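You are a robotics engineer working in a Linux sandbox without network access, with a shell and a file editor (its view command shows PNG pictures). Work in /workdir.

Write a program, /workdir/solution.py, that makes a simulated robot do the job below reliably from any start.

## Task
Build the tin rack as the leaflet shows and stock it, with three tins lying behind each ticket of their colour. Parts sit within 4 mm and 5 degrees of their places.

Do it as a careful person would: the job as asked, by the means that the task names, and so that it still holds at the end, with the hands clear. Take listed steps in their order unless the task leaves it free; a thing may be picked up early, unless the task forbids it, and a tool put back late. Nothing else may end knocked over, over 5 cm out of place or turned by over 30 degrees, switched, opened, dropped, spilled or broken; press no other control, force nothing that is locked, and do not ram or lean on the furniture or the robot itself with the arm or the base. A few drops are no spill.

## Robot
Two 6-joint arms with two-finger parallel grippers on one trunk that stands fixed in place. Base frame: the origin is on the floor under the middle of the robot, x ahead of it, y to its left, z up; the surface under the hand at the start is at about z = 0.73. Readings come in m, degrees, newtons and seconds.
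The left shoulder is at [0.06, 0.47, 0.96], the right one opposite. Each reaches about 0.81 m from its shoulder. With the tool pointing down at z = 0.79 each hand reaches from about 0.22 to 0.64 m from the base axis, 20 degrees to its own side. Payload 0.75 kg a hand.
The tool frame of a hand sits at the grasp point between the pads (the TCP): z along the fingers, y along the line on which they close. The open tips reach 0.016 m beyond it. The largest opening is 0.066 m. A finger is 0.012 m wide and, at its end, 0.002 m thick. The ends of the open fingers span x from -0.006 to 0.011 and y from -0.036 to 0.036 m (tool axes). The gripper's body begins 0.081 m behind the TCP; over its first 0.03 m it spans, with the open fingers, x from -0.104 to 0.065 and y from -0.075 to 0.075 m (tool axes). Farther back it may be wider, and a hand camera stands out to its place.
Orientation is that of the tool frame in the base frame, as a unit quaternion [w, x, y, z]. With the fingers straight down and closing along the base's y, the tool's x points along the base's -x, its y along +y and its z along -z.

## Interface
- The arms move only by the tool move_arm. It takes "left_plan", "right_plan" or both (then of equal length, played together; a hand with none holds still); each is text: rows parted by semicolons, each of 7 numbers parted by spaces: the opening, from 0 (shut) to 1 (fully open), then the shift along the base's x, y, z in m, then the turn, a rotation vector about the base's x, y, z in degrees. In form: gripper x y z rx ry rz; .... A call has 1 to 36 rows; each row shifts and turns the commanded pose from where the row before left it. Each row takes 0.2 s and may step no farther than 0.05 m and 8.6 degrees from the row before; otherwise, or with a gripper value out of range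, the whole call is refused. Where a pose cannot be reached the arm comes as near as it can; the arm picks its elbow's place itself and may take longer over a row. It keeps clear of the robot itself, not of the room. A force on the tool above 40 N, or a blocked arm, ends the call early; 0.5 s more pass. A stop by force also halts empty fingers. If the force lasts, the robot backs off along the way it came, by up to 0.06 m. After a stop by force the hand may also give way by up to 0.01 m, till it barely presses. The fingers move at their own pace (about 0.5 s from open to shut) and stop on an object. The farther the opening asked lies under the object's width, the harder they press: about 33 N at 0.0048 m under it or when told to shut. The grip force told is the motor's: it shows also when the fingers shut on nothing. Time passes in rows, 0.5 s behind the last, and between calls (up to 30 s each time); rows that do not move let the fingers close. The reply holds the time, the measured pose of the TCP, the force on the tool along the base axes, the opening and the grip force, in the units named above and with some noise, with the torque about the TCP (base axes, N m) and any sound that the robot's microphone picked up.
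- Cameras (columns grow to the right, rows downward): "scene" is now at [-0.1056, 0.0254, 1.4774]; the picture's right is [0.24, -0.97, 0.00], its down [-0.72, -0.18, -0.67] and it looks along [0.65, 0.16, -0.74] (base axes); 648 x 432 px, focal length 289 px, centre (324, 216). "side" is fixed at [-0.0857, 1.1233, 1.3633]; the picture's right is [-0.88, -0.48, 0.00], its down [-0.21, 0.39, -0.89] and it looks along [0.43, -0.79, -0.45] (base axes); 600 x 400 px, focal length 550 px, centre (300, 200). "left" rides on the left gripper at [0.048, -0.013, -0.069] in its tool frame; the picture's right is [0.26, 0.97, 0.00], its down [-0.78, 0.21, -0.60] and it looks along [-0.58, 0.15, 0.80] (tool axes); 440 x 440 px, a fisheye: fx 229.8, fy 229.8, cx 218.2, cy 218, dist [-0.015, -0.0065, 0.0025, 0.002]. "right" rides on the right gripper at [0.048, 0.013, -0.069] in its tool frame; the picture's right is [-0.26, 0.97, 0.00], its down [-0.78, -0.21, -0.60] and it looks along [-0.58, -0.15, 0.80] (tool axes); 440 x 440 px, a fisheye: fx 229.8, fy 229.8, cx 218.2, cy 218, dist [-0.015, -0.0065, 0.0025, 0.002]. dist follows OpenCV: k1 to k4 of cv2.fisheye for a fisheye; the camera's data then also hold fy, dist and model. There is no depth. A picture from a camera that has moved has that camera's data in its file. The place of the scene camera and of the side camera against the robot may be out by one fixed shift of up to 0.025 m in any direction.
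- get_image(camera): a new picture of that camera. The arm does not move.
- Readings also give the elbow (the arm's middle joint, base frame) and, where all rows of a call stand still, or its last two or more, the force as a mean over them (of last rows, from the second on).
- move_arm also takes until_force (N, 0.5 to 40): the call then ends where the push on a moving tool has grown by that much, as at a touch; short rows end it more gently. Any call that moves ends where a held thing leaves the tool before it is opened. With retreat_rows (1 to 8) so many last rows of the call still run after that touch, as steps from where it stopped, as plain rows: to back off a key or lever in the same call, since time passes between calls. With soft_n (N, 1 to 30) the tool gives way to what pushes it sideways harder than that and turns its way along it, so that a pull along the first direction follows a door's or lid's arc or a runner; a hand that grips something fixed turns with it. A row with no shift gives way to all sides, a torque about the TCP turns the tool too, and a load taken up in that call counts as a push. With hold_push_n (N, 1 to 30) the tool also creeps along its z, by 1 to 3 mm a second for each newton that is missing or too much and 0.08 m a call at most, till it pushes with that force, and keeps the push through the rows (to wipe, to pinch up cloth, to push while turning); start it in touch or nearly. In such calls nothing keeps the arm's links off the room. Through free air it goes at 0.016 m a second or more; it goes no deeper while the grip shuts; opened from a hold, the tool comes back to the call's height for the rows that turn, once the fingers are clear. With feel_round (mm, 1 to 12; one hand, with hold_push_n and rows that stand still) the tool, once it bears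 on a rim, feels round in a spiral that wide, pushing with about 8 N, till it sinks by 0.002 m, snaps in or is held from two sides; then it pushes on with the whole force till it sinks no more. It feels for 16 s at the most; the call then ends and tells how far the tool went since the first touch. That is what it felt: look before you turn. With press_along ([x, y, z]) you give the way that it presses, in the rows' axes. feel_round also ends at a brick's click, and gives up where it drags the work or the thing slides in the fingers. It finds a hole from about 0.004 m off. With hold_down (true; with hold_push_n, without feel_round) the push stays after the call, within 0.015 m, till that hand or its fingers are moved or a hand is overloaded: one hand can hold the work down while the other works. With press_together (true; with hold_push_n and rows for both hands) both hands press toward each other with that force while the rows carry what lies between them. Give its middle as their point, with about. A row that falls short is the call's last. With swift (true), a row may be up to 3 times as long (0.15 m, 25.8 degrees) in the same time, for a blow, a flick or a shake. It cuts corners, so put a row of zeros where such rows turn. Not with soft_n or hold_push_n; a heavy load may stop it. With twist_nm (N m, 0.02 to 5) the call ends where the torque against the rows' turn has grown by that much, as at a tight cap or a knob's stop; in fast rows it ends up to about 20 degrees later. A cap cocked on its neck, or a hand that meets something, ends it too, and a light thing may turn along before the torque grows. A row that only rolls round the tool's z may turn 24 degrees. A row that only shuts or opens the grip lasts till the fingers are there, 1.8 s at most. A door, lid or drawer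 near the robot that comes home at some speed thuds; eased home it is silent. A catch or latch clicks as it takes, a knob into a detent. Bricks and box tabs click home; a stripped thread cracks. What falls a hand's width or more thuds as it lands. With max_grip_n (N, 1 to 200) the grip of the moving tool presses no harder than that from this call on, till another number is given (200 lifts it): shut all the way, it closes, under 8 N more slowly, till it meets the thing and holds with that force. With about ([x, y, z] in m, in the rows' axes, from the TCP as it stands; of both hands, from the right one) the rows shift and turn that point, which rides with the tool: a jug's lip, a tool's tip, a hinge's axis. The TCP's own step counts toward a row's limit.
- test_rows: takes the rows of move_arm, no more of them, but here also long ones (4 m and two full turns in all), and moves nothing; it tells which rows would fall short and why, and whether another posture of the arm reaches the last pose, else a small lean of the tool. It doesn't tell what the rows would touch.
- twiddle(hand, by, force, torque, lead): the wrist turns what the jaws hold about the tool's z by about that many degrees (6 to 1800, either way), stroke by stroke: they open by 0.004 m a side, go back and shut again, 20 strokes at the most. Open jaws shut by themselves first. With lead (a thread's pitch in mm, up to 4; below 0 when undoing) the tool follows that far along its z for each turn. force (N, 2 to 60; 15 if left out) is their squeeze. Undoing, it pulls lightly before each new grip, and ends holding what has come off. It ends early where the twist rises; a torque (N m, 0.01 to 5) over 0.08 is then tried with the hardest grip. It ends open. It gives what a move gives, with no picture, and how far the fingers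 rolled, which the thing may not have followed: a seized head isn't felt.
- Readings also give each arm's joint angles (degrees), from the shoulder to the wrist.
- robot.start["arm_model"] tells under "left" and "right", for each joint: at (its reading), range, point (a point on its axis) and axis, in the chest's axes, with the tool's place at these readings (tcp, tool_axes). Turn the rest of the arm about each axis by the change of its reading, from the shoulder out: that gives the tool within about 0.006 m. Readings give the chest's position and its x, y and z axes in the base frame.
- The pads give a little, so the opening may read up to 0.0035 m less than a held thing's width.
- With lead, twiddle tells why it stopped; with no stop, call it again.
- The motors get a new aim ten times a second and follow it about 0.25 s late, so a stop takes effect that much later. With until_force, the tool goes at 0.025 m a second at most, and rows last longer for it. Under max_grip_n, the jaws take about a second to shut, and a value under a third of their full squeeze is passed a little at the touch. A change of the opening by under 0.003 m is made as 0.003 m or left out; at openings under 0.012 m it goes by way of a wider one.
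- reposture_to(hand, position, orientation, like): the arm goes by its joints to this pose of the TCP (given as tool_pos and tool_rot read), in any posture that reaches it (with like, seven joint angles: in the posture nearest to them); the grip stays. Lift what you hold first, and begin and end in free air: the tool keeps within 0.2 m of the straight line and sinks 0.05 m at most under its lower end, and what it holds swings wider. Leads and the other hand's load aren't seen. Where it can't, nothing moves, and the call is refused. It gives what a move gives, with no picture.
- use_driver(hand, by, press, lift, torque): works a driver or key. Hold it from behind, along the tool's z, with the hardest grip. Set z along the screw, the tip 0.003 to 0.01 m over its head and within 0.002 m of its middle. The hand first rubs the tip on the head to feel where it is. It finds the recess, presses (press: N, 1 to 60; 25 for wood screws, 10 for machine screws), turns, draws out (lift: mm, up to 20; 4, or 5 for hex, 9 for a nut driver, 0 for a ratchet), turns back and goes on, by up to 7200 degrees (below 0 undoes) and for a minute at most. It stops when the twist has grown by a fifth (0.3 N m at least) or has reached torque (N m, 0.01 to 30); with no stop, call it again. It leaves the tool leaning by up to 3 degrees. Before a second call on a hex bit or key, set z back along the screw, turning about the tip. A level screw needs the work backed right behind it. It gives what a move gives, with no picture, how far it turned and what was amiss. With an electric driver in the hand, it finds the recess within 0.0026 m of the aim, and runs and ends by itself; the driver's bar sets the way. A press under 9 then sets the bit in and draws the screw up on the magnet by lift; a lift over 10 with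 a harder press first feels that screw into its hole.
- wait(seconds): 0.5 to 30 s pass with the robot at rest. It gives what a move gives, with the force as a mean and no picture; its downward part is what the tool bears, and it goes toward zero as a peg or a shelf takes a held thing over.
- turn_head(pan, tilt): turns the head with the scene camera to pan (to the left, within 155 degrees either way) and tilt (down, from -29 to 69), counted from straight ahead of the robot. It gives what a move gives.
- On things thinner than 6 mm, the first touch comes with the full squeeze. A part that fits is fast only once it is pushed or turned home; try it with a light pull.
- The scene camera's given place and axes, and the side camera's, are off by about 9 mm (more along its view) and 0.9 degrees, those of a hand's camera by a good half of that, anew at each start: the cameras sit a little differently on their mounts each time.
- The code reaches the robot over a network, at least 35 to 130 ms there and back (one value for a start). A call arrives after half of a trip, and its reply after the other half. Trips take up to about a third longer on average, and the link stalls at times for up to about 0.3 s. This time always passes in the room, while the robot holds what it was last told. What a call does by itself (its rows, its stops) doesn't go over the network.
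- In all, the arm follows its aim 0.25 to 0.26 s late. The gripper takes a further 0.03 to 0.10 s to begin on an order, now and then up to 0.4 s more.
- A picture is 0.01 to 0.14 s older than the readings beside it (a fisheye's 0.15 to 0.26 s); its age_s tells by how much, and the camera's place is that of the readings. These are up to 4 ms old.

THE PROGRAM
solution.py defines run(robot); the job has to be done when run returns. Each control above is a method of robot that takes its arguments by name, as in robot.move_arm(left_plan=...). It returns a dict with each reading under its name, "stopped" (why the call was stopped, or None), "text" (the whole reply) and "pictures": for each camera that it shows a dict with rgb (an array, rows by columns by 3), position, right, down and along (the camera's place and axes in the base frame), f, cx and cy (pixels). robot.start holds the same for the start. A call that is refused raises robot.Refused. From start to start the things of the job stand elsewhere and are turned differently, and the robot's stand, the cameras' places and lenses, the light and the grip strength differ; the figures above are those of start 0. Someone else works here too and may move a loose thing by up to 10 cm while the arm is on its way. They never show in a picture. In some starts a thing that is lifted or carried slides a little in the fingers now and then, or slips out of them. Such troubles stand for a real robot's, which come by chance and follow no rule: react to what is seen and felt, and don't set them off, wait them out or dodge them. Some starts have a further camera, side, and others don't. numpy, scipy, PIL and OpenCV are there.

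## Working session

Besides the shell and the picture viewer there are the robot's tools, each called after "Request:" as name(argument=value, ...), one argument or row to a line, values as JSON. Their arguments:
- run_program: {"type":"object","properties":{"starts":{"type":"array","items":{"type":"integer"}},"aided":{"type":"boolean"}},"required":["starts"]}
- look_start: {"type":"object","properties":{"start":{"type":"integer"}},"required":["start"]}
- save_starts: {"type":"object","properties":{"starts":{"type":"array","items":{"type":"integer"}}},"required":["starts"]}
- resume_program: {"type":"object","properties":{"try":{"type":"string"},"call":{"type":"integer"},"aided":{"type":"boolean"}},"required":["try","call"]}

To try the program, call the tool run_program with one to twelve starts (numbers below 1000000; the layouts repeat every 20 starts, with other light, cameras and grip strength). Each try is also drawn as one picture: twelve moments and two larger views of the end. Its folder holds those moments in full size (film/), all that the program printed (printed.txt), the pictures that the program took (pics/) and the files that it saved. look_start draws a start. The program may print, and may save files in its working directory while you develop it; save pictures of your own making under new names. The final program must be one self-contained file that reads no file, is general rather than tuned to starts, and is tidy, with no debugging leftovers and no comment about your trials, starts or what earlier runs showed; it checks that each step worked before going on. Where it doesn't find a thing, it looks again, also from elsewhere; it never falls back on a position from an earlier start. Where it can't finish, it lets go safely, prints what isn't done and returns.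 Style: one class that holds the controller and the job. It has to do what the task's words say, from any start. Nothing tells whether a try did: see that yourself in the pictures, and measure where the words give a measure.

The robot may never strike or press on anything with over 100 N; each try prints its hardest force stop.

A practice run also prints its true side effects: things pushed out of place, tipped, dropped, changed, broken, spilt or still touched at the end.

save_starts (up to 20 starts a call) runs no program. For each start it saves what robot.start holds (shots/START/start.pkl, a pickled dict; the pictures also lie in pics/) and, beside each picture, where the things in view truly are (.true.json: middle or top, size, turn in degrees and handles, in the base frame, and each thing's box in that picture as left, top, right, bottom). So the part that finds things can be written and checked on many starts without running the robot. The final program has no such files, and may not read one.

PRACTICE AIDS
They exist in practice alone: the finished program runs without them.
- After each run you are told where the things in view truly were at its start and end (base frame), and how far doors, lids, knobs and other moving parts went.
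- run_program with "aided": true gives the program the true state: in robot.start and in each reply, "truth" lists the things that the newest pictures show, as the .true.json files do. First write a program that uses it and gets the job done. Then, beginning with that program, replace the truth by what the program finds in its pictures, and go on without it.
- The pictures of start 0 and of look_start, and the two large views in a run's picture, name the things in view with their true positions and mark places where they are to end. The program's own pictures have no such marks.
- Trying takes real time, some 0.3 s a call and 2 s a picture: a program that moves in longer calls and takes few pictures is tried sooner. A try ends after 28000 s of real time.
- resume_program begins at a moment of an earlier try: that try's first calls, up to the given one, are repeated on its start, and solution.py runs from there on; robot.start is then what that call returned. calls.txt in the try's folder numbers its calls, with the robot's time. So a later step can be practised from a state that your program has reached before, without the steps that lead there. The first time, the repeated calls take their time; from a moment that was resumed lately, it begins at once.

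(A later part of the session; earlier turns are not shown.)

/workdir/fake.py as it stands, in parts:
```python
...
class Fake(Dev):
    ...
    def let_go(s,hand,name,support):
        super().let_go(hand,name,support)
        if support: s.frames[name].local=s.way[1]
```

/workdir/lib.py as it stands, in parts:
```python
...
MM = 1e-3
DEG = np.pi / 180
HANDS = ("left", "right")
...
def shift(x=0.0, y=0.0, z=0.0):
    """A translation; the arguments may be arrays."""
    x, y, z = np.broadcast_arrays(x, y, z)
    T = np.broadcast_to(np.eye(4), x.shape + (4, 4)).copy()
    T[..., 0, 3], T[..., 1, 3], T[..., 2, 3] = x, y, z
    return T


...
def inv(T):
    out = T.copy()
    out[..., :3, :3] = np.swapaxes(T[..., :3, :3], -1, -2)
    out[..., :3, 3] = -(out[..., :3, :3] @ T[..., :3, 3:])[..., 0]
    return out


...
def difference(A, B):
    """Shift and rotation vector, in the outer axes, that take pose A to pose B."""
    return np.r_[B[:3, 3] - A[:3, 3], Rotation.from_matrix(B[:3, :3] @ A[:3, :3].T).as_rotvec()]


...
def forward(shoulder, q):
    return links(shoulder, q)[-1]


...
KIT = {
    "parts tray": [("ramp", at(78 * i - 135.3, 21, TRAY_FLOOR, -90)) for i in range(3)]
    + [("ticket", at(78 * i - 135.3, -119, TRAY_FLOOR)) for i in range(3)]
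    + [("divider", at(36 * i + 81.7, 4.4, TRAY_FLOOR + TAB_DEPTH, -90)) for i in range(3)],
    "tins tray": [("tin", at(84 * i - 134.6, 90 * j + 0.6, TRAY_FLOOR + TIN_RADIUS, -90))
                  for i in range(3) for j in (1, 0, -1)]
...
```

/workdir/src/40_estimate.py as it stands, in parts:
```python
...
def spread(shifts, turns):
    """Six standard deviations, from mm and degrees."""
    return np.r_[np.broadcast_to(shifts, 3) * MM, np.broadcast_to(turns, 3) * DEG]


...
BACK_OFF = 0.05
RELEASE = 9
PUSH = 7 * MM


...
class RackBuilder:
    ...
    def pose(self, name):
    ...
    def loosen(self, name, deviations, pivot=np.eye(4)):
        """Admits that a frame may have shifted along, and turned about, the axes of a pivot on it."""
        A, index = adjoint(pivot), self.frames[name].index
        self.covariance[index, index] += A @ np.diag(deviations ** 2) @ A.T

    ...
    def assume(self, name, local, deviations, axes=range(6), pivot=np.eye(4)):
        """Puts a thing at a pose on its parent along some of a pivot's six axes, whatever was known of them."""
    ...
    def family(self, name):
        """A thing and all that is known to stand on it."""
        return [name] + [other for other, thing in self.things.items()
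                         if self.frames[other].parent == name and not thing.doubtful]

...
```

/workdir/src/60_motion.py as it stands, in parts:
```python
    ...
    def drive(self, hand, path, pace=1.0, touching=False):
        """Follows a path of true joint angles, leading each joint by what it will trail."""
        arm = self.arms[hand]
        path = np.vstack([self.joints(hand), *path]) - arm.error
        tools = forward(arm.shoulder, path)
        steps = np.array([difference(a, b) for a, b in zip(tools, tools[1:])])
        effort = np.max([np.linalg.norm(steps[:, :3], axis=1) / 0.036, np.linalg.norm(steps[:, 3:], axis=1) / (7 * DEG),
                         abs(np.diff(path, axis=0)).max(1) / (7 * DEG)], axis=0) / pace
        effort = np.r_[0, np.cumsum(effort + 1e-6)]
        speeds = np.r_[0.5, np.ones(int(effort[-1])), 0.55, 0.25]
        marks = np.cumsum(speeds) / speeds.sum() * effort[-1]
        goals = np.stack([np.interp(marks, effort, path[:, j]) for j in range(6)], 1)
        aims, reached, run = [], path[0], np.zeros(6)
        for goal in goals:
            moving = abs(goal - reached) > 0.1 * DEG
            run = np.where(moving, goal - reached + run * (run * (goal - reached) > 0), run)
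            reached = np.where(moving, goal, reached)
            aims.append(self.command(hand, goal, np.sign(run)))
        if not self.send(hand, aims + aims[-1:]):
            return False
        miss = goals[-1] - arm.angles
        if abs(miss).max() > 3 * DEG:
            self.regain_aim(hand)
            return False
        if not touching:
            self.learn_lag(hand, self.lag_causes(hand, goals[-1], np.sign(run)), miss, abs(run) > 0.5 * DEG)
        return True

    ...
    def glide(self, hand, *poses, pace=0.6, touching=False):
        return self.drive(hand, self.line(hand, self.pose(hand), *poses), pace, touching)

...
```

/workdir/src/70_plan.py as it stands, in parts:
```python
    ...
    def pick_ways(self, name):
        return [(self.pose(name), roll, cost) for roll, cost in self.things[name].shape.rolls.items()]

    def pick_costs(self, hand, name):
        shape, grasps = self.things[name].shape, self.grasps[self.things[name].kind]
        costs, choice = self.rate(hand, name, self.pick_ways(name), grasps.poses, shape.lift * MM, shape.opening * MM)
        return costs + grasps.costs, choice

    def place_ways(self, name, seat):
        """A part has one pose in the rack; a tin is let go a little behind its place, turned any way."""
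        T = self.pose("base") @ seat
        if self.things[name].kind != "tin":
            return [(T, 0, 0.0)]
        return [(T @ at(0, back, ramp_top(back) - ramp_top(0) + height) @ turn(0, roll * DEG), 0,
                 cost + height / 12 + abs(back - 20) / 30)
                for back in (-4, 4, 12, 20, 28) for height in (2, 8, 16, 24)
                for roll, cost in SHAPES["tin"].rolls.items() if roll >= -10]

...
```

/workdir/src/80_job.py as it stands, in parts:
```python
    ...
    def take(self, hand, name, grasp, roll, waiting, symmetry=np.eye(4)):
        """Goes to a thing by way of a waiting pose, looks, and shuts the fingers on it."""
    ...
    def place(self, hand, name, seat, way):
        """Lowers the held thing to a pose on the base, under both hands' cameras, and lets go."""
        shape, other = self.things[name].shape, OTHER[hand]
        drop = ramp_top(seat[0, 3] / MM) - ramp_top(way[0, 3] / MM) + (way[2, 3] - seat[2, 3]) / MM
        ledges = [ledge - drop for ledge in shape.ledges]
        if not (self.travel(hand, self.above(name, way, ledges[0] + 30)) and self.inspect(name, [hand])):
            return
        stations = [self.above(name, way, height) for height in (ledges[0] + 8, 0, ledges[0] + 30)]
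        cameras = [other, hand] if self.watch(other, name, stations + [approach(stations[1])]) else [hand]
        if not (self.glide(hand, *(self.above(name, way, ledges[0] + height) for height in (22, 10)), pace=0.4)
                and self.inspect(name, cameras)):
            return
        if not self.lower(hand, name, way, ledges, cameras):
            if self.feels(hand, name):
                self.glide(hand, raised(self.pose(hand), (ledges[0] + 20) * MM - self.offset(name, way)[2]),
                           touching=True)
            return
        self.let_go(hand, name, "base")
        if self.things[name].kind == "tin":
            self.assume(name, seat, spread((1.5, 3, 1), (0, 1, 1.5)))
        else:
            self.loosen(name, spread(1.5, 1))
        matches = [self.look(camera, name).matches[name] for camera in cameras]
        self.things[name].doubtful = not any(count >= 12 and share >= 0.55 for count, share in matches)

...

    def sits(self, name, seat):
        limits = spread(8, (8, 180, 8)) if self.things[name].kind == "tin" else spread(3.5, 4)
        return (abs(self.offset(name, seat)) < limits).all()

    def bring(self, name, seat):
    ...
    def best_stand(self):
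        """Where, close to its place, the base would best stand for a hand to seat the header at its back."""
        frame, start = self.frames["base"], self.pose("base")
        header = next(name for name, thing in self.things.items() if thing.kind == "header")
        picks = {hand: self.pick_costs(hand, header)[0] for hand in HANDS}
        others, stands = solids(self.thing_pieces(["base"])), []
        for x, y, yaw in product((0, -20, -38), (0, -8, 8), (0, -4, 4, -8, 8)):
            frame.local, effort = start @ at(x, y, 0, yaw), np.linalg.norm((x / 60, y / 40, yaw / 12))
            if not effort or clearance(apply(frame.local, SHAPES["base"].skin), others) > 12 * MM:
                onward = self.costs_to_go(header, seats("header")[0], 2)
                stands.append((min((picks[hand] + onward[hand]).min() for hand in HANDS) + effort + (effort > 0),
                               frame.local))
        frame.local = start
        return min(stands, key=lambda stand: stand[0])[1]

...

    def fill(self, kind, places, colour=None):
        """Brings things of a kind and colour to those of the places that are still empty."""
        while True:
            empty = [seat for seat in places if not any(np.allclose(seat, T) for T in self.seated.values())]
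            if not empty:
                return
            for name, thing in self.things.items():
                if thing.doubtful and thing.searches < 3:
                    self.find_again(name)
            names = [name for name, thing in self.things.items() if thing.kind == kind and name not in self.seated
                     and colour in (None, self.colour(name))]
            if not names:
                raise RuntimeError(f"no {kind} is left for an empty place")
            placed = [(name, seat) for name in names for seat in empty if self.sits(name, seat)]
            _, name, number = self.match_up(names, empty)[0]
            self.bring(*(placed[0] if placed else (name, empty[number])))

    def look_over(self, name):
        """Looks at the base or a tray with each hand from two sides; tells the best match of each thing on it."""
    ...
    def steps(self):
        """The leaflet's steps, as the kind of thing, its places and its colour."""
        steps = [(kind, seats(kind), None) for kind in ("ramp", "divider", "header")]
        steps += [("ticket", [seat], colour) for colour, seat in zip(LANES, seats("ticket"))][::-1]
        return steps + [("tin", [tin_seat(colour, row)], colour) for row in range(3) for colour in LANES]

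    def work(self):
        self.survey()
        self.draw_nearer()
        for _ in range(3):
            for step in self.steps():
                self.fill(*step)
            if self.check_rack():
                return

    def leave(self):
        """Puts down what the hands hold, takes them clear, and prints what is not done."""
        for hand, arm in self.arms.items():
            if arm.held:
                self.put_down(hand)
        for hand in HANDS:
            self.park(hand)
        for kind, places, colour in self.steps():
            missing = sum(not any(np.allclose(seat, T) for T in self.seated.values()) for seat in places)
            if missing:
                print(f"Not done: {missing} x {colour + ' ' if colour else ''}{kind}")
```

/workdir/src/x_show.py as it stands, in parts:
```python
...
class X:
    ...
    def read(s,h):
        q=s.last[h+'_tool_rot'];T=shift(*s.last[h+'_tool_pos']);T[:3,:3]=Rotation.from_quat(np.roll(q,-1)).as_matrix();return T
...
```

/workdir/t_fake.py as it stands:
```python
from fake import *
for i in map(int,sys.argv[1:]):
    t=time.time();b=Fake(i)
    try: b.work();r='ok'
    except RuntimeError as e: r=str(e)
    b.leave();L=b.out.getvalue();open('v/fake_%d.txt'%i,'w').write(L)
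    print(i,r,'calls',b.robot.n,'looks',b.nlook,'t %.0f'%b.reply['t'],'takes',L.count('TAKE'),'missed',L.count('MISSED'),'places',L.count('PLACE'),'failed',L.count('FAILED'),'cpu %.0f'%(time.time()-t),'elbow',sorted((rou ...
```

```bash
cd /workdir && export OMP_NUM_THREADS=1 OPENBLAS_NUM_THREADS=1 && cat > ed.py <<'E'
def sub(f,a,b):
    s=open('src/'+f).read();assert s.count(a)==1,(f,s.count(a),a);open('src/'+f,'w').write(s.replace(a,b))
E
python - <<'E'
from ed import sub
sub('60_motion.py','''        miss = goals[-1] - arm.angles
        if abs(miss).max() > 3 * DEG:
''','''        miss = goals[-1] - arm.angles
        astray = difference(tools[-1], forward(arm.shoulder, arm.angles)) / spread(6, 2)
        if abs(miss).max() > 3 * DEG and np.linalg.norm(astray) > 1:
''')
sub('80_job.py','self.loosen(name, spread(1.5, 1))','self.loosen(name, spread(0.9, 0.6))')
sub('80_job.py','''    def sits(self, name, seat):
        limits = spread(8, (8, 180, 8)) if self.things[name].kind == "tin" else spread(3.5, 4)
''','''    def sits(self, name, seat):
        """Whether a thing is in its seat; a part that is all the way down has no play to the sides."""
        limits = spread(8, (8, 180, 8)) if self.things[name].kind == "tin" else spread((6, 6, 3.5), 4)
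''')
sub('70_plan.py','''    def place_ways(self, name, seat):
''','''    def easiest_grasp(self, name):
        """The least cost of picking a thing up, and the hand, the grasp and the roll that have it."""
        rated = {hand: self.pick_costs(hand, name) for hand in HANDS}
        hand = min(HANDS, key=lambda side: rated[side][0].min())
        number = rated[hand][0].argmin()
        roll = self.pick_ways(name)[rated[hand][1][number]][1]
        return rated[hand][0][number], hand, self.grasps[self.things[name].kind].poses[number], roll

    def place_ways(self, name, seat):
''')
sub('80_job.py','''    def fill(self, kind, places, colour=None):
''','''    def draw_tray(self, tray):
        """Slides a tray a little by a part that stands in its clips, if its hindmost part is hard to reach."""
        frame, start = self.frames[tray], self.pose(tray)
        upright = [name for name in self.family(tray) if self.things[name].kind in ("divider", "header")]
        now = {name: self.easiest_grasp(name) for name in upright}
        frame.local = goal = start @ shift(-DRAW * MM)
        worthwhile = any(self.easiest_grasp(name)[0] + 2 < now[name][0] for name in upright)
        frame.local = start
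        for name in sorted(upright, key=lambda name: now[name][0]):
            (cost, hand, grasp, roll), standing = now[name], self.frames[name].local
            if worthwhile and np.isfinite(cost) and self.take(hand, name, grasp, roll, approach):
                tool = self.pose(hand)
                self.glide(hand, goal @ inv(start) @ tool, pace=0.15, touching=True)
                self.assume(tray, self.pose(hand) @ inv(tool) @ self.pose(tray), spread(3, 2), (0, 1, 5))
                self.let_go(hand, name, tray)
                self.assume(name, standing, spread((2.5, 1, 0.5), 1))
                self.look_over(tray)
                return

    def fill(self, kind, places, colour=None):
''')
sub('80_job.py','''            for step in self.steps():
                self.fill(*step)
''','''            for kind, places, colour in self.steps():
                if kind == "divider":
                    for tray in KIT:
                        self.draw_tray(tray)
                self.fill(kind, places, colour)
''')
sub('80_job.py','product((0, -20, -38), (0, -8, 8)','product((0, -20, -DRAW), (0, -8, 8)')
sub('40_estimate.py','RELEASE = 9\n','RELEASE = 9\nDRAW = 38\n')
s=open('fake.py').read().replace("if support: s.frames","if support=='base': s.frames");open('fake.py','w').write(s)
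E
./build.sh src/x_full.py; python t_fake.py 7 & python t_fake.py 12; wait; grep -E "TAKE|MISSED|STAND|FAILED" v/fake_7.txt | head -24
```

```text
7 ok calls 328 looks 174 t 878 takes 25 missed 0 places 20 failed 0 cpu 48 elbow [(33, 'divider 22'), (37, 'tin 19'), (38, 'tin 20'), (40, ''), (41, '')] j2 66
12 ok calls 324 looks 175 t 866 takes 27 missed 0 places 20 failed 0 cpu 48 elbow [(30, 'divider 22'), (37, 'header 21'), (40, 'tin 13'), (41, 'header 21'), (42, 'tin 17')] j2 68
[12 37] STAND [561.8  -2.  730. ][ 0.  0. -1.] -> [-38.  -8.   0.][ 0.  0. -8.] 0s
[23 69] TAKE left ramp 2 u25.5 y0.0 z30.6 p-30.0f roll 0
[29 88] TAKE right ramp 2 u-13.5 y0.0 z23.6 p30.0f roll 0
[43 124] TAKE left ramp 3 u-0.5 y0.0 z25.9 p30.0f roll 0
[57 167] TAKE left ramp 4 u12.5 y0.0 z28.3 p15.0f roll 5
[71 210] TAKE left divider 8 u15.0 y0.0 z51.6 p15.0f roll 0
[81 241] TAKE right header 21 u0.0 y0.0 z38.5 p-30.0f roll 0
[90 267] TAKE left divider 8 u15.0 y0.0 z51.6 p15.0 roll 0
[102 294] TAKE left divider 9 u-5.0 y0.0 z58.7 p45.0f roll 0
[116 334] TAKE right divider 22 u35.0 y0.0 z55.6 p-0.0f roll 5
[129 367] TAKE left divider 10 u15.0 y0.0 z51.6 p30.0f roll 5
[143 408] TAKE right header 21 u60.0 y0.0 z38.5 p-45.0 roll 0
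[156 439] TAKE left ticket 5 u0.0 y0.0 z30.0 p30.0 roll 0
[169 475] TAKE left ticket 7 u0.0 y0.0 z30.0 p10.0 roll 0
[182 508] TAKE left ticket 6 u0.0 y0.0 z30.0 p0.0 roll 0
[194 537] TAKE right tin 20 u0.0 y0.0 z-2.0 p-30.0 roll 0
[207 572] TAKE right tin 14 u0.0 y0.0 z-2.0 p-15.0 roll 0
[219 599] TAKE right tin 13 u0.0 y0.0 z-2.0 p0.0 roll 0
[232 629] TAKE right tin 12 u-15.0 y0.0 z-2.0 p0.0 roll 0
[237 642] TAKE left tin 12 u15.0 y0.0 z-2.0 p15.0f roll 0
[250 675] TAKE right tin 15 u0.0 y0.0 z-2.0 p-15.0 roll 0
[263 706] TAKE right tin 17 u0.0 y0.0 z-2.0 p0.0 roll 0
[275 733] TAKE right tin 16 u15.0 y0.0 z-2.0 p0.0 roll 0
[281 753] TAKE left tin 16 u-15.0 y0.0 z-2.0 p-0.0f roll 0
```

Request:
run_program(
  starts=[67,87,107,75,60,63,66,70,71,72,73,76],
)

```text
start 67: the program ran to its end; ended at 1414 s after 615 calls; force stops 1, the hardest at 40 N; side effects: none; picture: runs/013_start67/film.png
truly, at the start (base frame, m): tin rack base middle [0.56, -0.002, 0.738], turned -91.0 degrees; ramp middle [0.41, 0.317, 0.763], turned 180.0 degrees; tomato ticket middle [0.488, 0.177, 0.752], turned 0.0 degrees; small tomato puree tin middle [0.49, -0.312, 0.761], turned -91.0 degrees; small tomato puree tin middle [0.407, -0.22, 0.761], turned -91.0 degrees; small tomato puree tin middle [0.572, -0.403, 0.761], turned -91.0 degrees; ramp middle [0.488, 0.317, 0.763], turned 180.0 degrees; peas ticket middle [0.566, 0.177, 0.752], turned 0.0 degrees; small garden pea tin middle [0.404, -0.4, 0.761], turned -91.0 degrees; small garden pea tin middle [0.575, -0.223, 0.761], turned -91.0 degrees; small garden pea tin middle [0.491, -0.222, 0.761], turned -91.0 degrees; ramp middle [0.566, 0.317, 0.763], turned 180.0 degrees; milk ticket middle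 [0.41, 0.177, 0.752], turned 0.0 degrees; small milk tin middle [0.574, -0.313, 0.761], turned -91.0 degrees; small milk tin middle [0.488, -0.402, 0.761], turned -91.0 degrees; small milk tin middle [0.406, -0.31, 0.761], turned -91.0 degrees
truly, at the end (base frame, m): tin rack base middle [0.531, 0.0, 0.738], turned -97.0 degrees; ramp middle [0.523, -0.08, 0.763], turned -97.0 degrees; tomato ticket middle [0.442, 0.093, 0.796], turned -97.0 degrees; small tomato puree tin middle [0.528, 0.082, 0.793], turned -97.0 degrees; small tomato puree tin middle [0.475, 0.089, 0.784], turned -97.0 degrees; small tomato puree tin middle [0.581, 0.078, 0.803], turned -97.0 degrees; ramp middle [0.533, 0.0, 0.763], turned -97.0 degrees; peas ticket middle [0.432, 0.013, 0.796], turned -97.0 degrees; small garden pea tin middle [0.517, 0.001, 0.793], turned -97.0 degrees; small garden pea tin middle [0.569, -0.007, 0.803], turned -97.0 degrees; small garden pea tin middle [0.464, 0.008, 0.784], turned -97.0 degrees; ramp middle [0.543, 0.08, 0.763], turned -97.0 degrees; milk ticket middle [0.422, -0.067, 0.796], turned -97.0 degrees; small milk tin middle [0.56, -0.085, 0.803], turned -97.0 degrees; small milk tin middle [0.507, -0.078, 0.793], turned -97.0 degrees; small milk tin middle [0.455, -0.072, 0.784], turned -97.0 degrees
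all done
cpu 332 pics 219 search divider 22@258 search divider 10@288

start 87: the program ran to its end; ended at 1170 s after 577 calls; force stops 0; side effects: none; picture: runs/013_start87/film.png
truly, at the start (base frame, m): tin rack base middle [0.56, -0.002, 0.738], turned -91.0 degrees; ramp middle [0.41, 0.317, 0.763], turned 180.0 degrees; tomato ticket middle [0.488, 0.177, 0.752], turned 0.0 degrees; small tomato puree tin middle [0.49, -0.312, 0.761], turned -91.0 degrees; small tomato puree tin middle [0.407, -0.22, 0.761], turned -91.0 degrees; small tomato puree tin middle [0.572, -0.403, 0.761], turned -91.0 degrees; ramp middle [0.488, 0.317, 0.763], turned 180.0 degrees; peas ticket middle [0.566, 0.177, 0.752], turned 0.0 degrees; small garden pea tin middle [0.404, -0.4, 0.761], turned -91.0 degrees; small garden pea tin middle [0.575, -0.223, 0.761], turned -91.0 degrees; small garden pea tin middle [0.491, -0.222, 0.761], turned -91.0 degrees; ramp middle [0.566, 0.317, 0.763], turned 180.0 degrees; milk ticket middle [0.41, 0.177, 0.752], turned 0.0 degrees; small milk tin middle [0.574, -0.313, 0.761], turned -91.0 degrees; small milk tin middle [0.488, -0.402, 0.761], turned -91.0 degrees; small milk tin middle [0.406, -0.31, 0.761], turned -91.0 degrees
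truly, at the end (base frame, m): tin rack base middle [0.532, 0.001, 0.738], turned -97.0 degrees; ramp middle [0.524, -0.079, 0.763], turned -97.0 degrees; tomato ticket middle [0.444, 0.094, 0.796], turned -97.0 degrees; small tomato puree tin middle [0.529, 0.082, 0.793], turned -97.0 degrees; small tomato puree tin middle [0.476, 0.089, 0.784], turned -97.0 degrees; small tomato puree tin middle [0.582, 0.078, 0.803], turned -97.0 degrees; ramp middle [0.534, 0.001, 0.763], turned -97.0 degrees; peas ticket middle [0.434, 0.014, 0.796], turned -97.0 degrees; small garden pea tin middle [0.519, 0.002, 0.793], turned -97.0 degrees; small garden pea tin middle [0.571, -0.004, 0.803], turned -97.0 degrees; small garden pea tin middle [0.466, 0.009, 0.784], turned -97.0 degrees; ramp middle [0.544, 0.081, 0.763], turned -97.0 degrees; milk ticket middle [0.423, -0.066, 0.796], turned -97.0 degrees; small milk tin middle [0.561, -0.084, 0.803], turned -97.0 degrees; small milk tin middle [0.509, -0.079, 0.793], turned -97.0 degrees; small milk tin middle [0.456, -0.07, 0.784], turned -97.0 degrees
all done
cpu 142 pics 201

start 107: the program ran to its end; ended at 887 s after 307 calls; force stops 1, the hardest at 40 N; side effects: none; picture: runs/013_start107/film.png
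truly, at the start (base frame, m): tin rack base middle [0.56, -0.002, 0.738], turned -91.0 degrees; ramp middle [0.41, 0.317, 0.763], turned 180.0 degrees; tomato ticket middle [0.488, 0.177, 0.752], turned 0.0 degrees; small tomato puree tin middle [0.49, -0.312, 0.761], turned -91.0 degrees; small tomato puree tin middle [0.407, -0.22, 0.761], turned -91.0 degrees; small tomato puree tin middle [0.572, -0.403, 0.761], turned -91.0 degrees; ramp middle [0.488, 0.317, 0.763], turned 180.0 degrees; peas ticket middle [0.566, 0.177, 0.752], turned 0.0 degrees; small garden pea tin middle [0.404, -0.4, 0.761], turned -91.0 degrees; small garden pea tin middle [0.575, -0.223, 0.761], turned -91.0 degrees; small garden pea tin middle [0.491, -0.222, 0.761], turned -91.0 degrees; ramp middle [0.566, 0.317, 0.763], turned 180.0 degrees; milk ticket middle [0.41, 0.177, 0.752], turned 0.0 degrees; small milk tin middle [0.574, -0.313, 0.761], turned -91.0 degrees; small milk tin middle [0.488, -0.402, 0.761], turned -91.0 degrees; small milk tin middle [0.406, -0.31, 0.761], turned -91.0 degrees
truly, at the end (base frame, m): tin rack base middle [0.537, 0.099, 0.738], turned -122.0 degrees; ramp middle [0.497, 0.031, 0.768], turned -122.0 degrees; tomato ticket middle [0.507, 0.301, 0.752], turned -2.0 degrees; small tomato puree tin middle [0.462, -0.312, 0.761], turned -92.0 degrees; small tomato puree tin middle [0.38, -0.219, 0.761], turned -92.0 degrees; small tomato puree tin middle [0.543, -0.405, 0.761], turned -92.0 degrees; ramp middle [0.54, 0.097, 0.763], turned -122.0 degrees; peas ticket middle [0.585, 0.298, 0.752], turned -2.0 degrees; small garden pea tin middle [0.374, -0.399, 0.761], turned -92.0 degrees; small garden pea tin middle [0.549, -0.225, 0.761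], turned -92.0 degrees; small garden pea tin middle [0.464, -0.222, 0.761], turned -92.0 degrees; ramp middle [0.582, 0.166, 0.763], turned -122.0 degrees; milk ticket middle [0.432, 0.304, 0.752], turned -2.0 degrees; small milk tin middle [0.546, -0.315, 0.761], turned -92.0 degrees; small milk tin middle [0.458, -0.402, 0.761], turned -92.0 degrees; small milk tin middle [0.377, -0.31, 0.761], turned -92.0 degrees
gave up: the base is not to be found
Not done: 1 x divider
Not done: 1 x header
Not done: 1 x blue ticket
Not done: 1 x green ticket
Not done: 1 x red ticket
Not done: 1 x red tin
Not done: 1 x green tin
Not done: 1 x blue tin
Not done: 1 x red tin
Not done: 1 x green tin
Not done: 1 x blue tin
Not done: 1 x red tin
Not done: 1 x green tin
Not done: 1 x blue tin
cpu 353 pics 115 search base@295 FAILED

start 75: the program ran to its end; ended at 980 s after 486 calls; force stops 0; side effects: none; picture: runs/013_start75/film.png
truly, at the start (base frame, m): tin rack base middle [0.526, 0.031, 0.738], turned -91.0 degrees; ramp middle [0.36, 0.367, 0.763], turned 180.0 degrees; tomato ticket middle [0.438, 0.227, 0.752], turned 0.0 degrees; small tomato puree tin middle [0.429, -0.27, 0.761], turned -92.0 degrees; small tomato puree tin middle [0.349, -0.177, 0.761], turned -92.0 degrees; small tomato puree tin middle [0.509, -0.364, 0.761], turned -92.0 degrees; ramp middle [0.438, 0.367, 0.763], turned 180.0 degrees; peas ticket middle [0.516, 0.227, 0.752], turned 0.0 degrees; small garden pea tin middle [0.342, -0.357, 0.761], turned -92.0 degrees; small garden pea tin middle [0.517, -0.184, 0.761], turned -92.0 degrees; small garden pea tin middle [0.433, -0.181, 0.761], turned -92.0 degrees; ramp middle [0.516, 0.367, 0.763], turned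 180.0 degrees; milk ticket middle [0.36, 0.227, 0.752], turned 0.0 degrees; small milk tin middle [0.513, -0.274, 0.761], turned -92.0 degrees; small milk tin middle [0.426, -0.36, 0.761], turned -92.0 degrees; small milk tin middle [0.345, -0.267, 0.761], turned -92.0 degrees
truly, at the end (base frame, m): tin rack base middle [0.513, 0.036, 0.738], turned -94.0 degrees; ramp middle [0.509, -0.045, 0.763], turned -94.0 degrees; tomato ticket middle [0.421, 0.124, 0.796], turned -95.0 degrees; small tomato puree tin middle [0.507, 0.117, 0.793], turned -95.0 degrees; small tomato puree tin middle [0.454, 0.12, 0.784], turned -95.0 degrees; small tomato puree tin middle [0.56, 0.116, 0.803], turned -95.0 degrees; ramp middle [0.522, 0.116, 0.763], turned -95.0 degrees; peas ticket middle [0.414, 0.044, 0.796], turned -94.0 degrees; small garden pea tin middle [0.499, 0.035, 0.793], turned -94.0 degrees; small garden pea tin middle [0.552, 0.032, 0.803], turned -94.0 degrees; small garden pea tin middle [0.446, 0.041, 0.784], turned -94.0 degrees; ramp middle [0.515, 0.036, 0.763], turned -94.0 degrees; milk ticket middle [0.408, -0.038, 0.796], turned -94.0 degrees; small milk tin middle [0.493, -0.045, 0.793], turned -94.0 degrees; small milk tin middle [0.44, -0.041, 0.784], turned -94.0 degrees; small milk tin middle [0.546, -0.049, 0.803], turned -94.0 degrees
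all done
cpu 126 pics 174

start 60: the program ran to its end; ended at 1073 s after 510 calls; force stops 0; side effects: none; picture: runs/013_start60/film.png
truly, at the start (base frame, m): tin rack base middle [0.511, 0.098, 0.738], turned -92.0 degrees; ramp middle [0.36, 0.417, 0.763], turned 180.0 degrees; tomato ticket middle [0.438, 0.277, 0.752], turned 0.0 degrees; small tomato puree tin middle [0.437, -0.211, 0.761], turned -92.0 degrees; small tomato puree tin middle [0.356, -0.118, 0.761], turned -92.0 degrees; small tomato puree tin middle [0.518, -0.304, 0.761], turned -92.0 degrees; ramp middle [0.438, 0.417, 0.763], turned 180.0 degrees; peas ticket middle [0.516, 0.277, 0.752], turned 0.0 degrees; small garden pea tin middle [0.35, -0.298, 0.761], turned -92.0 degrees; small garden pea tin middle [0.524, -0.124, 0.761], turned -92.0 degrees; small garden pea tin middle [0.44, -0.121, 0.761], turned -92.0 degrees; ramp middle [0.516, 0.417, 0.763], turned 180.0 degrees; milk ticket middle [0.36, 0.277, 0.752], turned 0.0 degrees; small milk tin middle [0.521, -0.214, 0.761], turned -92.0 degrees; small milk tin middle [0.434, -0.301, 0.761], turned -92.0 degrees; small milk tin middle [0.353, -0.208, 0.761], turned -92.0 degrees
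truly, at the end (base frame, m): tin rack base middle [0.511, 0.098, 0.738], turned -92.0 degrees; ramp middle [0.516, 0.179, 0.763], turned -92.0 degrees; tomato ticket middle [0.415, 0.183, 0.796], turned -92.0 degrees; small tomato puree tin middle [0.5, 0.179, 0.793], turned -92.0 degrees; small tomato puree tin middle [0.447, 0.183, 0.784], turned -92.0 degrees; small tomato puree tin middle [0.553, 0.177, 0.803], turned -92.0 degrees; ramp middle [0.51, 0.017, 0.763], turned -92.0 degrees; peas ticket middle [0.41, 0.102, 0.796], turned -92.0 degrees; small garden pea tin middle [0.444, 0.1, 0.784], turned -92.0 degrees; small garden pea tin middle [0.55, 0.097, 0.803], turned -93.0 degrees; small garden pea tin middle [0.497, 0.098, 0.793], turned -93.0 degrees; ramp middle [0.513, 0.098, 0.763], turned -92.0 degrees; milk ticket middle [0.409, 0.021, 0.796], turned -92.0 degrees; small milk tin middle [0.547, 0.015, 0.803], turned -92.0 degrees; small milk tin middle [0.494, 0.015, 0.793], turned -92.0 degrees; small milk tin middle [0.441, 0.017, 0.784], turned -92.0 degrees
all done
cpu 142 pics 182 search tin 13@320

start 63: the program ran to its end; ended at 952 s after 477 calls; force stops 0; side effects: none; picture: runs/013_start63/film.png
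truly, at the start (base frame, m): tin rack base middle [0.482, 0.048, 0.738], turned -92.0 degrees; ramp middle [0.31, 0.367, 0.763], turned 180.0 degrees; tomato ticket middle [0.388, 0.227, 0.752], turned 0.0 degrees; small tomato puree tin middle [0.385, -0.261, 0.761], turned -90.0 degrees; small tomato puree tin middle [0.302, -0.171, 0.761], turned -90.0 degrees; small tomato puree tin middle [0.468, -0.352, 0.761], turned -90.0 degrees; ramp middle [0.388, 0.367, 0.763], turned 180.0 degrees; peas ticket middle [0.466, 0.227, 0.752], turned 0.0 degrees; small garden pea tin middle [0.3, -0.351, 0.761], turned -90.0 degrees; small garden pea tin middle [0.47, -0.172, 0.761], turned -90.0 degrees; small garden pea tin middle [0.386, -0.171, 0.761], turned -90.0 degrees; ramp middle [0.466, 0.367, 0.763], turned 180.0 degrees; milk ticket middle [0.31, 0.227, 0.752], turned 0.0 degrees; small milk tin middle [0.469, -0.262, 0.761], turned -90.0 degrees; small milk tin middle [0.384, -0.351, 0.761], turned -90.0 degrees; small milk tin middle [0.301, -0.261, 0.761], turned -90.0 degrees
truly, at the end (base frame, m): tin rack base middle [0.482, 0.048, 0.738], turned -92.0 degrees; ramp middle [0.482, -0.033, 0.763], turned -92.0 degrees; tomato ticket middle [0.385, 0.132, 0.796], turned -92.0 degrees; small tomato puree tin middle [0.471, 0.13, 0.793], turned -92.0 degrees; small tomato puree tin middle [0.418, 0.132, 0.784], turned -92.0 degrees; small tomato puree tin middle [0.524, 0.128, 0.803], turned -92.0 degrees; ramp middle [0.487, 0.129, 0.763], turned -92.0 degrees; peas ticket middle [0.383, 0.051, 0.796], turned -92.0 degrees; small garden pea tin middle [0.469, 0.048, 0.793], turned -92.0 degrees; small garden pea tin middle [0.522, 0.045, 0.803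], turned -92.0 degrees; small garden pea tin middle [0.416, 0.05, 0.784], turned -92.0 degrees; ramp middle [0.485, 0.048, 0.763], turned -92.0 degrees; milk ticket middle [0.381, -0.03, 0.796], turned -92.0 degrees; small milk tin middle [0.467, -0.032, 0.793], turned -92.0 degrees; small milk tin middle [0.414, -0.03, 0.784], turned -92.0 degrees; small milk tin middle [0.519, -0.037, 0.803], turned -92.0 degrees
all done
cpu 159 pics 172 slip ramp 3@31 search ramp 3@36

start 66: the program ran to its end; ended at 913 s after 462 calls; force stops 0; side effects: none; picture: runs/013_start66/film.png
truly, at the start (base frame, m): tin rack base middle [0.466, -0.054, 0.738], turned -92.0 degrees; ramp middle [0.31, 0.267, 0.763], turned 180.0 degrees; tomato ticket middle [0.388, 0.127, 0.752], turned 0.0 degrees; small tomato puree tin middle [0.39, -0.367, 0.761], turned -91.0 degrees; small tomato puree tin middle [0.308, -0.276, 0.761], turned -91.0 degrees; small tomato puree tin middle [0.472, -0.459, 0.761], turned -91.0 degrees; ramp middle [0.388, 0.267, 0.763], turned 180.0 degrees; peas ticket middle [0.466, 0.127, 0.752], turned 0.0 degrees; small garden pea tin middle [0.304, -0.455, 0.761], turned -91.0 degrees; small garden pea tin middle [0.476, -0.279, 0.761], turned -91.0 degrees; small garden pea tin middle [0.392, -0.277, 0.761], turned -91.0 degrees; ramp middle [0.466, 0.267, 0.763], turned 180.0 degrees; milk ticket middle [0.31, 0.127, 0.752], turned 0.0 degrees; small milk tin middle [0.474, -0.369, 0.761], turned -91.0 degrees; small milk tin middle [0.388, -0.457, 0.761], turned -91.0 degrees; small milk tin middle [0.306, -0.366, 0.761], turned -91.0 degrees
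truly, at the end (base frame, m): tin rack base middle [0.466, -0.055, 0.738], turned -92.0 degrees; ramp middle [0.467, -0.055, 0.763], turned -92.0 degrees; tomato ticket middle [0.369, 0.029, 0.796], turned -92.0 degrees; small tomato puree tin middle [0.401, 0.029, 0.784], turned -92.0 degrees; small tomato puree tin middle [0.507, 0.022, 0.803], turned -92.0 degrees; small tomato puree tin middle [0.454, 0.025, 0.793], turned -92.0 degrees; ramp middle [0.465, -0.136, 0.763], turned -92.0 degrees; peas ticket middle [0.366, -0.052, 0.796], turned -92.0 degrees; small garden pea tin middle [0.505, -0.056, 0.803], turned -92.0 degrees; small garden pea tin middle [0.452, -0.054, 0.793], turned -92.0 degrees; small garden pea tin middle [0.399, -0.051, 0.784], turned -92.0 degrees; ramp middle [0.47, 0.026, 0.763], turned -92.0 degrees; milk ticket middle [0.364, -0.133, 0.796], turned -92.0 degrees; small milk tin middle [0.45, -0.135, 0.793], turned -92.0 degrees; small milk tin middle [0.397, -0.134, 0.784], turned -92.0 degrees; small milk tin middle [0.503, -0.137, 0.803], turned -92.0 degrees
all done
cpu 127 pics 168

start 70: the program ran to its end; ended at 866 s after 434 calls; force stops 0; side effects: none; picture: runs/013_start70/film.png
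truly, at the start (base frame, m): tin rack base middle [0.448, 0.032, 0.738], turned -96.0 degrees; ramp middle [0.31, 0.367, 0.763], turned 180.0 degrees; tomato ticket middle [0.388, 0.227, 0.752], turned 0.0 degrees; small tomato puree tin middle [0.377, -0.277, 0.761], turned -90.0 degrees; small tomato puree tin middle [0.293, -0.186, 0.761], turned -90.0 degrees; small tomato puree tin middle [0.461, -0.367, 0.761], turned -90.0 degrees; ramp middle [0.388, 0.367, 0.763], turned 180.0 degrees; peas ticket middle [0.466, 0.227, 0.752], turned 0.0 degrees; small garden pea tin middle [0.293, -0.366, 0.761], turned -90.0 degrees; small garden pea tin middle [0.461, -0.187, 0.761], turned -90.0 degrees; small garden pea tin middle [0.377, -0.187, 0.761], turned -90.0 degrees; ramp middle [0.466, 0.367, 0.763], turned 180.0 degrees; milk ticket middle [0.31, 0.227, 0.752], turned 0.0 degrees; small milk tin middle [0.461, -0.277, 0.761], turned -90.0 degrees; small milk tin middle [0.377, -0.367, 0.761], turned -90.0 degrees; small milk tin middle [0.293, -0.276, 0.761], turned -90.0 degrees
truly, at the end (base frame, m): tin rack base middle [0.447, 0.032, 0.738], turned -96.0 degrees; ramp middle [0.441, -0.048, 0.763], turned -96.0 degrees; tomato ticket middle [0.357, 0.123, 0.796], turned -96.0 degrees; small tomato puree tin middle [0.442, 0.112, 0.793], turned -96.0 degrees; small tomato puree tin middle [0.495, 0.11, 0.803], turned -96.0 degrees; small tomato puree tin middle [0.389, 0.117, 0.784], turned -96.0 degrees; ramp middle [0.458, 0.113, 0.763], turned -96.0 degrees; peas ticket middle [0.348, 0.043, 0.796], turned -96.0 degrees; small garden pea tin middle [0.486, 0.026, 0.803], turned -96.0 degrees; small garden pea tin middle [0.434, 0.032, 0.793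], turned -96.0 degrees; small garden pea tin middle [0.381, 0.039, 0.784], turned -96.0 degrees; ramp middle [0.449, 0.033, 0.763], turned -96.0 degrees; milk ticket middle [0.34, -0.037, 0.796], turned -96.0 degrees; small milk tin middle [0.426, -0.047, 0.793], turned -96.0 degrees; small milk tin middle [0.373, -0.042, 0.784], turned -96.0 degrees; small milk tin middle [0.478, -0.053, 0.803], turned -96.0 degrees
all done
cpu 126 pics 159

start 71: the program ran to its end; ended at 1089 s after 511 calls; force stops 0; side effects: none; picture: runs/013_start71/film.png
truly, at the start (base frame, m): tin rack base middle [0.512, 0.143, 0.738], turned -90.0 degrees; ramp middle [0.36, 0.467, 0.763], turned 180.0 degrees; tomato ticket middle [0.438, 0.327, 0.752], turned 0.0 degrees; small tomato puree tin middle [0.427, -0.172, 0.761], turned -92.0 degrees; small tomato puree tin middle [0.347, -0.079, 0.761], turned -92.0 degrees; small tomato puree tin middle [0.508, -0.265, 0.761], turned -92.0 degrees; ramp middle [0.438, 0.467, 0.763], turned 180.0 degrees; peas ticket middle [0.516, 0.327, 0.752], turned 0.0 degrees; small garden pea tin middle [0.34, -0.259, 0.761], turned -92.0 degrees; small garden pea tin middle [0.514, -0.085, 0.761], turned -92.0 degrees; small garden pea tin middle [0.431, -0.082, 0.761], turned -92.0 degrees; ramp middle [0.516, 0.467, 0.763], turned 180.0 degrees; milk ticket middle [0.36, 0.327, 0.752], turned 0.0 degrees; small milk tin middle [0.511, -0.175, 0.761], turned -92.0 degrees; small milk tin middle [0.424, -0.262, 0.761], turned -92.0 degrees; small milk tin middle [0.343, -0.169, 0.761], turned -92.0 degrees
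truly, at the end (base frame, m): tin rack base middle [0.512, 0.143, 0.738], turned -90.0 degrees; ramp middle [0.514, 0.143, 0.763], turned -90.0 degrees; tomato ticket middle [0.413, 0.223, 0.796], turned -90.0 degrees; small tomato puree tin middle [0.499, 0.223, 0.793], turned -90.0 degrees; small tomato puree tin middle [0.445, 0.225, 0.784], turned -90.0 degrees; small tomato puree tin middle [0.552, 0.225, 0.803], turned -90.0 degrees; ramp middle [0.514, 0.224, 0.763], turned -90.0 degrees; peas ticket middle [0.413, 0.143, 0.796], turned -90.0 degrees; small garden pea tin middle [0.499, 0.142, 0.793], turned -90.0 degrees; small garden pea tin middle [0.552, 0.143, 0.803], turned -90.0 degrees; small garden pea tin middle [0.446, 0.144, 0.784], turned -90.0 degrees; ramp middle [0.515, 0.062, 0.763], turned -90.0 degrees; milk ticket middle [0.413, 0.062, 0.796], turned -90.0 degrees; small milk tin middle [0.553, 0.063, 0.803], turned -90.0 degrees; small milk tin middle [0.447, 0.06, 0.784], turned -90.0 degrees; small milk tin middle [0.5, 0.063, 0.793], turned -90.0 degrees
all done
cpu 164 pics 182 slip ramp 2@50 search ramp 2@55

start 72: the program ran to its end; ended at 1076 s after 525 calls; force stops 0; side effects: none; picture: runs/013_start72/film.png
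truly, at the start (base frame, m): tin rack base middle [0.514, 0.147, 0.738], turned -88.0 degrees; ramp middle [0.36, 0.467, 0.763], turned 180.0 degrees; tomato ticket middle [0.438, 0.327, 0.752], turned 0.0 degrees; small tomato puree tin middle [0.435, -0.167, 0.761], turned -87.0 degrees; small tomato puree tin middle [0.347, -0.081, 0.761], turned -87.0 degrees; small tomato puree tin middle [0.524, -0.253, 0.761], turned -87.0 degrees; ramp middle [0.438, 0.467, 0.763], turned 180.0 degrees; peas ticket middle [0.516, 0.327, 0.752], turned 0.0 degrees; small garden pea tin middle [0.356, -0.261, 0.761], turned -87.0 degrees; small garden pea tin middle [0.515, -0.073, 0.761], turned -87.0 degrees; small garden pea tin middle [0.431, -0.077, 0.761], turned -87.0 degrees; ramp middle [0.516, 0.467, 0.763], turned 180.0 degrees; milk ticket middle [0.36, 0.327, 0.752], turned 0.0 degrees; small milk tin middle [0.519, -0.163, 0.761], turned -87.0 degrees; small milk tin middle [0.44, -0.257, 0.761], turned -87.0 degrees; small milk tin middle [0.352, -0.171, 0.761], turned -87.0 degrees
truly, at the end (base frame, m): tin rack base middle [0.514, 0.147, 0.738], turned -88.0 degrees; ramp middle [0.514, 0.228, 0.763], turned -88.0 degrees; tomato ticket middle [0.413, 0.225, 0.796], turned -88.0 degrees; small tomato puree tin middle [0.498, 0.227, 0.793], turned -88.0 degrees; small tomato puree tin middle [0.445, 0.226, 0.784], turned -88.0 degrees; small tomato puree tin middle [0.551, 0.229, 0.803], turned -88.0 degrees; ramp middle [0.516, 0.147, 0.763], turned -88.0 degrees; peas ticket middle [0.414, 0.144, 0.796], turned -88.0 degrees; small garden pea tin middle [0.501, 0.144, 0.793], turned -88.0 degrees; small garden pea tin middle [0.554, 0.148, 0.803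], turned -88.0 degrees; small garden pea tin middle [0.448, 0.144, 0.784], turned -88.0 degrees; ramp middle [0.519, 0.067, 0.763], turned -88.0 degrees; milk ticket middle [0.417, 0.064, 0.796], turned -88.0 degrees; small milk tin middle [0.556, 0.07, 0.803], turned -88.0 degrees; small milk tin middle [0.45, 0.062, 0.784], turned -88.0 degrees; small milk tin middle [0.503, 0.065, 0.793], turned -88.0 degrees
all done
cpu 145 pics 183 slip tin 12@267 search tin 12@273 slip tin 17@320 search tin 17@325

start 73: the program ran to its end; ended at 878 s after 447 calls; force stops 0; side effects: none; picture: runs/013_start73/film.png
truly, at the start (base frame, m): tin rack base middle [0.477, 0.015, 0.738], turned -92.0 degrees; ramp middle [0.31, 0.367, 0.763], turned 180.0 degrees; tomato ticket middle [0.388, 0.227, 0.752], turned 0.0 degrees; small tomato puree tin middle [0.387, -0.295, 0.761], turned -91.0 degrees; small tomato puree tin middle [0.305, -0.203, 0.761], turned -91.0 degrees; small tomato puree tin middle [0.469, -0.387, 0.761], turned -91.0 degrees; ramp middle [0.388, 0.367, 0.763], turned 180.0 degrees; peas ticket middle [0.466, 0.227, 0.752], turned 0.0 degrees; small garden pea tin middle [0.301, -0.383, 0.761], turned -91.0 degrees; small garden pea tin middle [0.473, -0.207, 0.761], turned -91.0 degrees; small garden pea tin middle [0.389, -0.205, 0.761], turned -91.0 degrees; ramp middle [0.466, 0.367, 0.763], turned 180.0 degrees; milk ticket middle [0.31, 0.227, 0.752], turned 0.0 degrees; small milk tin middle [0.471, -0.297, 0.761], turned -91.0 degrees; small milk tin middle [0.385, -0.385, 0.761], turned -91.0 degrees; small milk tin middle [0.303, -0.293, 0.761], turned -91.0 degrees
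truly, at the end (base frame, m): tin rack base middle [0.477, 0.015, 0.738], turned -92.0 degrees; ramp middle [0.482, 0.096, 0.763], turned -92.0 degrees; tomato ticket middle [0.381, 0.1, 0.796], turned -92.0 degrees; small tomato puree tin middle [0.466, 0.094, 0.793], turned -92.0 degrees; small tomato puree tin middle [0.52, 0.095, 0.803], turned -92.0 degrees; small tomato puree tin middle [0.413, 0.096, 0.784], turned -92.0 degrees; ramp middle [0.476, -0.066, 0.763], turned -92.0 degrees; peas ticket middle [0.378, 0.019, 0.796], turned -92.0 degrees; small garden pea tin middle [0.517, 0.01, 0.803], turned -92.0 degrees; small garden pea tin middle [0.464, 0.014, 0.793], turned -92.0 degrees; small garden pea tin middle [0.411, 0.017, 0.784], turned -92.0 degrees; ramp middle [0.479, 0.015, 0.763], turned -92.0 degrees; milk ticket middle [0.374, -0.063, 0.796], turned -92.0 degrees; small milk tin middle [0.46, -0.066, 0.793], turned -92.0 degrees; small milk tin middle [0.407, -0.064, 0.784], turned -92.0 degrees; small milk tin middle [0.513, -0.068, 0.803], turned -92.0 degrees
all done
cpu 121 pics 161

start 76: the program ran to its end; ended at 276 s after 94 calls; force stops 0; side effects: none; picture: runs/013_start76/film.png
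truly, at the start (base frame, m): tin rack base middle [0.537, 0.101, 0.738], turned -90.0 degrees; ramp middle [0.36, 0.417, 0.763], turned 180.0 degrees; tomato ticket middle [0.438, 0.277, 0.752], turned 0.0 degrees; small tomato puree tin middle [0.444, -0.215, 0.761], turned -90.0 degrees; small tomato puree tin middle [0.36, -0.125, 0.761], turned -90.0 degrees; small tomato puree tin middle [0.528, -0.305, 0.761], turned -90.0 degrees; ramp middle [0.438, 0.417, 0.763], turned 180.0 degrees; peas ticket middle [0.516, 0.277, 0.752], turned 0.0 degrees; small garden pea tin middle [0.36, -0.305, 0.761], turned -90.0 degrees; small garden pea tin middle [0.528, -0.125, 0.761], turned -90.0 degrees; small garden pea tin middle [0.444, -0.125, 0.761], turned -90.0 degrees; ramp middle [0.516, 0.417, 0.763], turned 180.0 degrees; milk ticket middle [0.36, 0.277, 0.752], turned 0.0 degrees; small milk tin middle [0.528, -0.215, 0.761], turned -90.0 degrees; small milk tin middle [0.444, -0.305, 0.761], turned -90.0 degrees; small milk tin middle [0.36, -0.215, 0.761], turned -90.0 degrees
truly, at the end (base frame, m): tin rack base middle [0.504, 0.105, 0.738], turned -86.0 degrees; ramp middle [0.5, 0.186, 0.763], turned -86.0 degrees; tomato ticket middle [0.438, 0.277, 0.752], turned 0.0 degrees; small tomato puree tin middle [0.444, -0.215, 0.761], turned -90.0 degrees; small tomato puree tin middle [0.36, -0.125, 0.761], turned -90.0 degrees; small tomato puree tin middle [0.528, -0.305, 0.761], turned -90.0 degrees; ramp middle [0.513, 0.025, 0.763], turned -86.0 degrees; peas ticket middle [0.516, 0.277, 0.752], turned 0.0 degrees; small garden pea tin middle [0.36, -0.305, 0.761], turned -90.0 degrees; small garden pea tin middle [0.528, -0.125, 0.761],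 turned -90.0 degrees; small garden pea tin middle [0.444, -0.125, 0.761], turned -90.0 degrees; ramp middle [0.539, 0.397, 0.763], turned -180.0 degrees; milk ticket middle [0.36, 0.277, 0.752], turned 0.0 degrees; small milk tin middle [0.528, -0.215, 0.761], turned -90.0 degrees; small milk tin middle [0.444, -0.305, 0.761], turned -90.0 degrees; small milk tin middle [0.36, -0.215, 0.761], turned -90.0 degrees
gave up: no hand can bring the ramp to its place
Not done: 1 x ramp
Not done: 4 x divider
Not done: 1 x header
Not done: 1 x blue ticket
Not done: 1 x green ticket
Not done: 1 x red ticket
Not done: 1 x red tin
Not done: 1 x green tin
Not done: 1 x blue tin
Not done: 1 x red tin
Not done: 1 x green tin
Not done: 1 x blue tin
Not done: 1 x red tin
Not done: 1 x green tin
Not done: 1 x blue tin
cpu 102 pics 38 search ramp 3@64 search ramp 4@89
```

```bash
cd /workdir; grep -n -E "STAND|TAKE|MISSED|PLACE|DONE|FOUND|LOST|CHECK|FAILED|TEXT" runs/013_start107/dev.txt | cut -c1-170 | head -60
```

```text
22:[23 53] STAND [566.1 -10.2 729.9][-0.   0.  -2.4] -> [-38.  -8.   0.][-0.  0. -8.] 0s
38:[39 88] TAKE left ramp 2 u25.5 y0.0 z30.6 p-30.0f roll 0
48:[48 110] TAKE right ramp 2 u-13.5 y0.0 z23.6 p30.0f roll 0
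55:[55 122] PLACE right ramp 2 u-13.8 y0.2 z20.7 p29.2f
70:[71 152] DONE ramp 2 [0. 0. 0.][0. 0. 0.] 65s
72:[71 152] TAKE left ramp 3 u25.5 y0.0 z30.6 p45.0 roll 0
79:[77 161] PLACE left ramp 3 u25.1 y0.1 z30.9 p44.7
93:[92 194] DONE ramp 3 [0. 0. 0.][0. 0. 0.] 41s
95:[92 194] TAKE left ramp 4 u12.5 y0.0 z28.3 p15.0f roll 5
104:[100 210] TAKE right ramp 4 u38.5 y0.0 z26.0 p-60.0 roll 0
114:[110 232] TAKE left ramp 4 u12.5 y0.0 z28.3 p30.0f roll 0
121:[117 244] PLACE left ramp 4 u12.2 y-0.0 z27.6 p30.3f
134:[131 272] DONE ramp 4 [ 0. -0. -0.][0. 0. 0.] 78s
135:[131 272] TAKE left divider 8 u-5.0 y0.0 z47.7 p15.0 roll 0
147:[143 299] TAKE right header 21 u20.0 y0.0 z38.5 p-15.0f roll 0
160:[155 324] TAKE left divider 8 u15.0 y0.0 z51.6 p15.0 roll 0
167:[161 335] PLACE left divider 8 u14.6 y0.0 z49.8 p14.9
180:[174 355] DONE divider 8 [ 0. -0.  0.][0. 0. 0.] 31s
182:[174 355] TAKE left divider 9 u15.0 y0.0 z51.6 p30.0f roll 0
189:[180 366] PLACE left divider 9 u14.7 y-0.0 z48.3 p30.1f
203:[195 398] DONE divider 9 [ 0. -0. -0.][0. 0. 0.] 44s
205:[195 398] TAKE right divider 22 u55.0 y0.0 z59.5 p-30.0f roll 0
214:[203 413] TAKE left divider 22 u-5.0 y0.0 z47.7 p45.0f roll 0
221:[210 423] PLACE left divider 22 u-5.0 y0.0 z47.0 p45.0f
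234:[223 439] DONE divider 22 [0. 0. 0.][0. 0. 0.] 41s
236:[223 439] TAKE left divider 10 u-45.0 y0.0 z39.9 p30.0f roll 10
241:[230 456] l touch [672 348 825] err [-3.   1.5 -8.2] [0.5 1.2 0.1] F [ 8.6 -0.2 -2.4] gap 5.1 FAILED 
330:[295 850] NOT FOUND base moved [ 4.9 97.   0.3][  0.1  -0.  -24.2] at [543.9  90.6 730. ][ -0.   -0.  -32.8]
331:[295 850] NOT DONE divider 10 [-90.3  64.2 144.7][  52.3    9.9 -114.6] 411s
336:[300 869] l move [453 484 875] err [ 35.1 -15.   38.6] [-0.9 -9.3 -1.7] F [0.6 0.4 7.6] gap 14.7 FAILED 
337:[301 872] TEXT stopped in row 13 (left hand): the force on the tool passed its limit at 40 N (the readings are from after the stop); the commanded pose is now the mea
338:[302 873] l touch [486 475 845] err [33.3 -7.2 57.1] [ 0.  -8.6 -0.5] F [-1.5  0.3  4.4] gap 11.4 FAILED 
```

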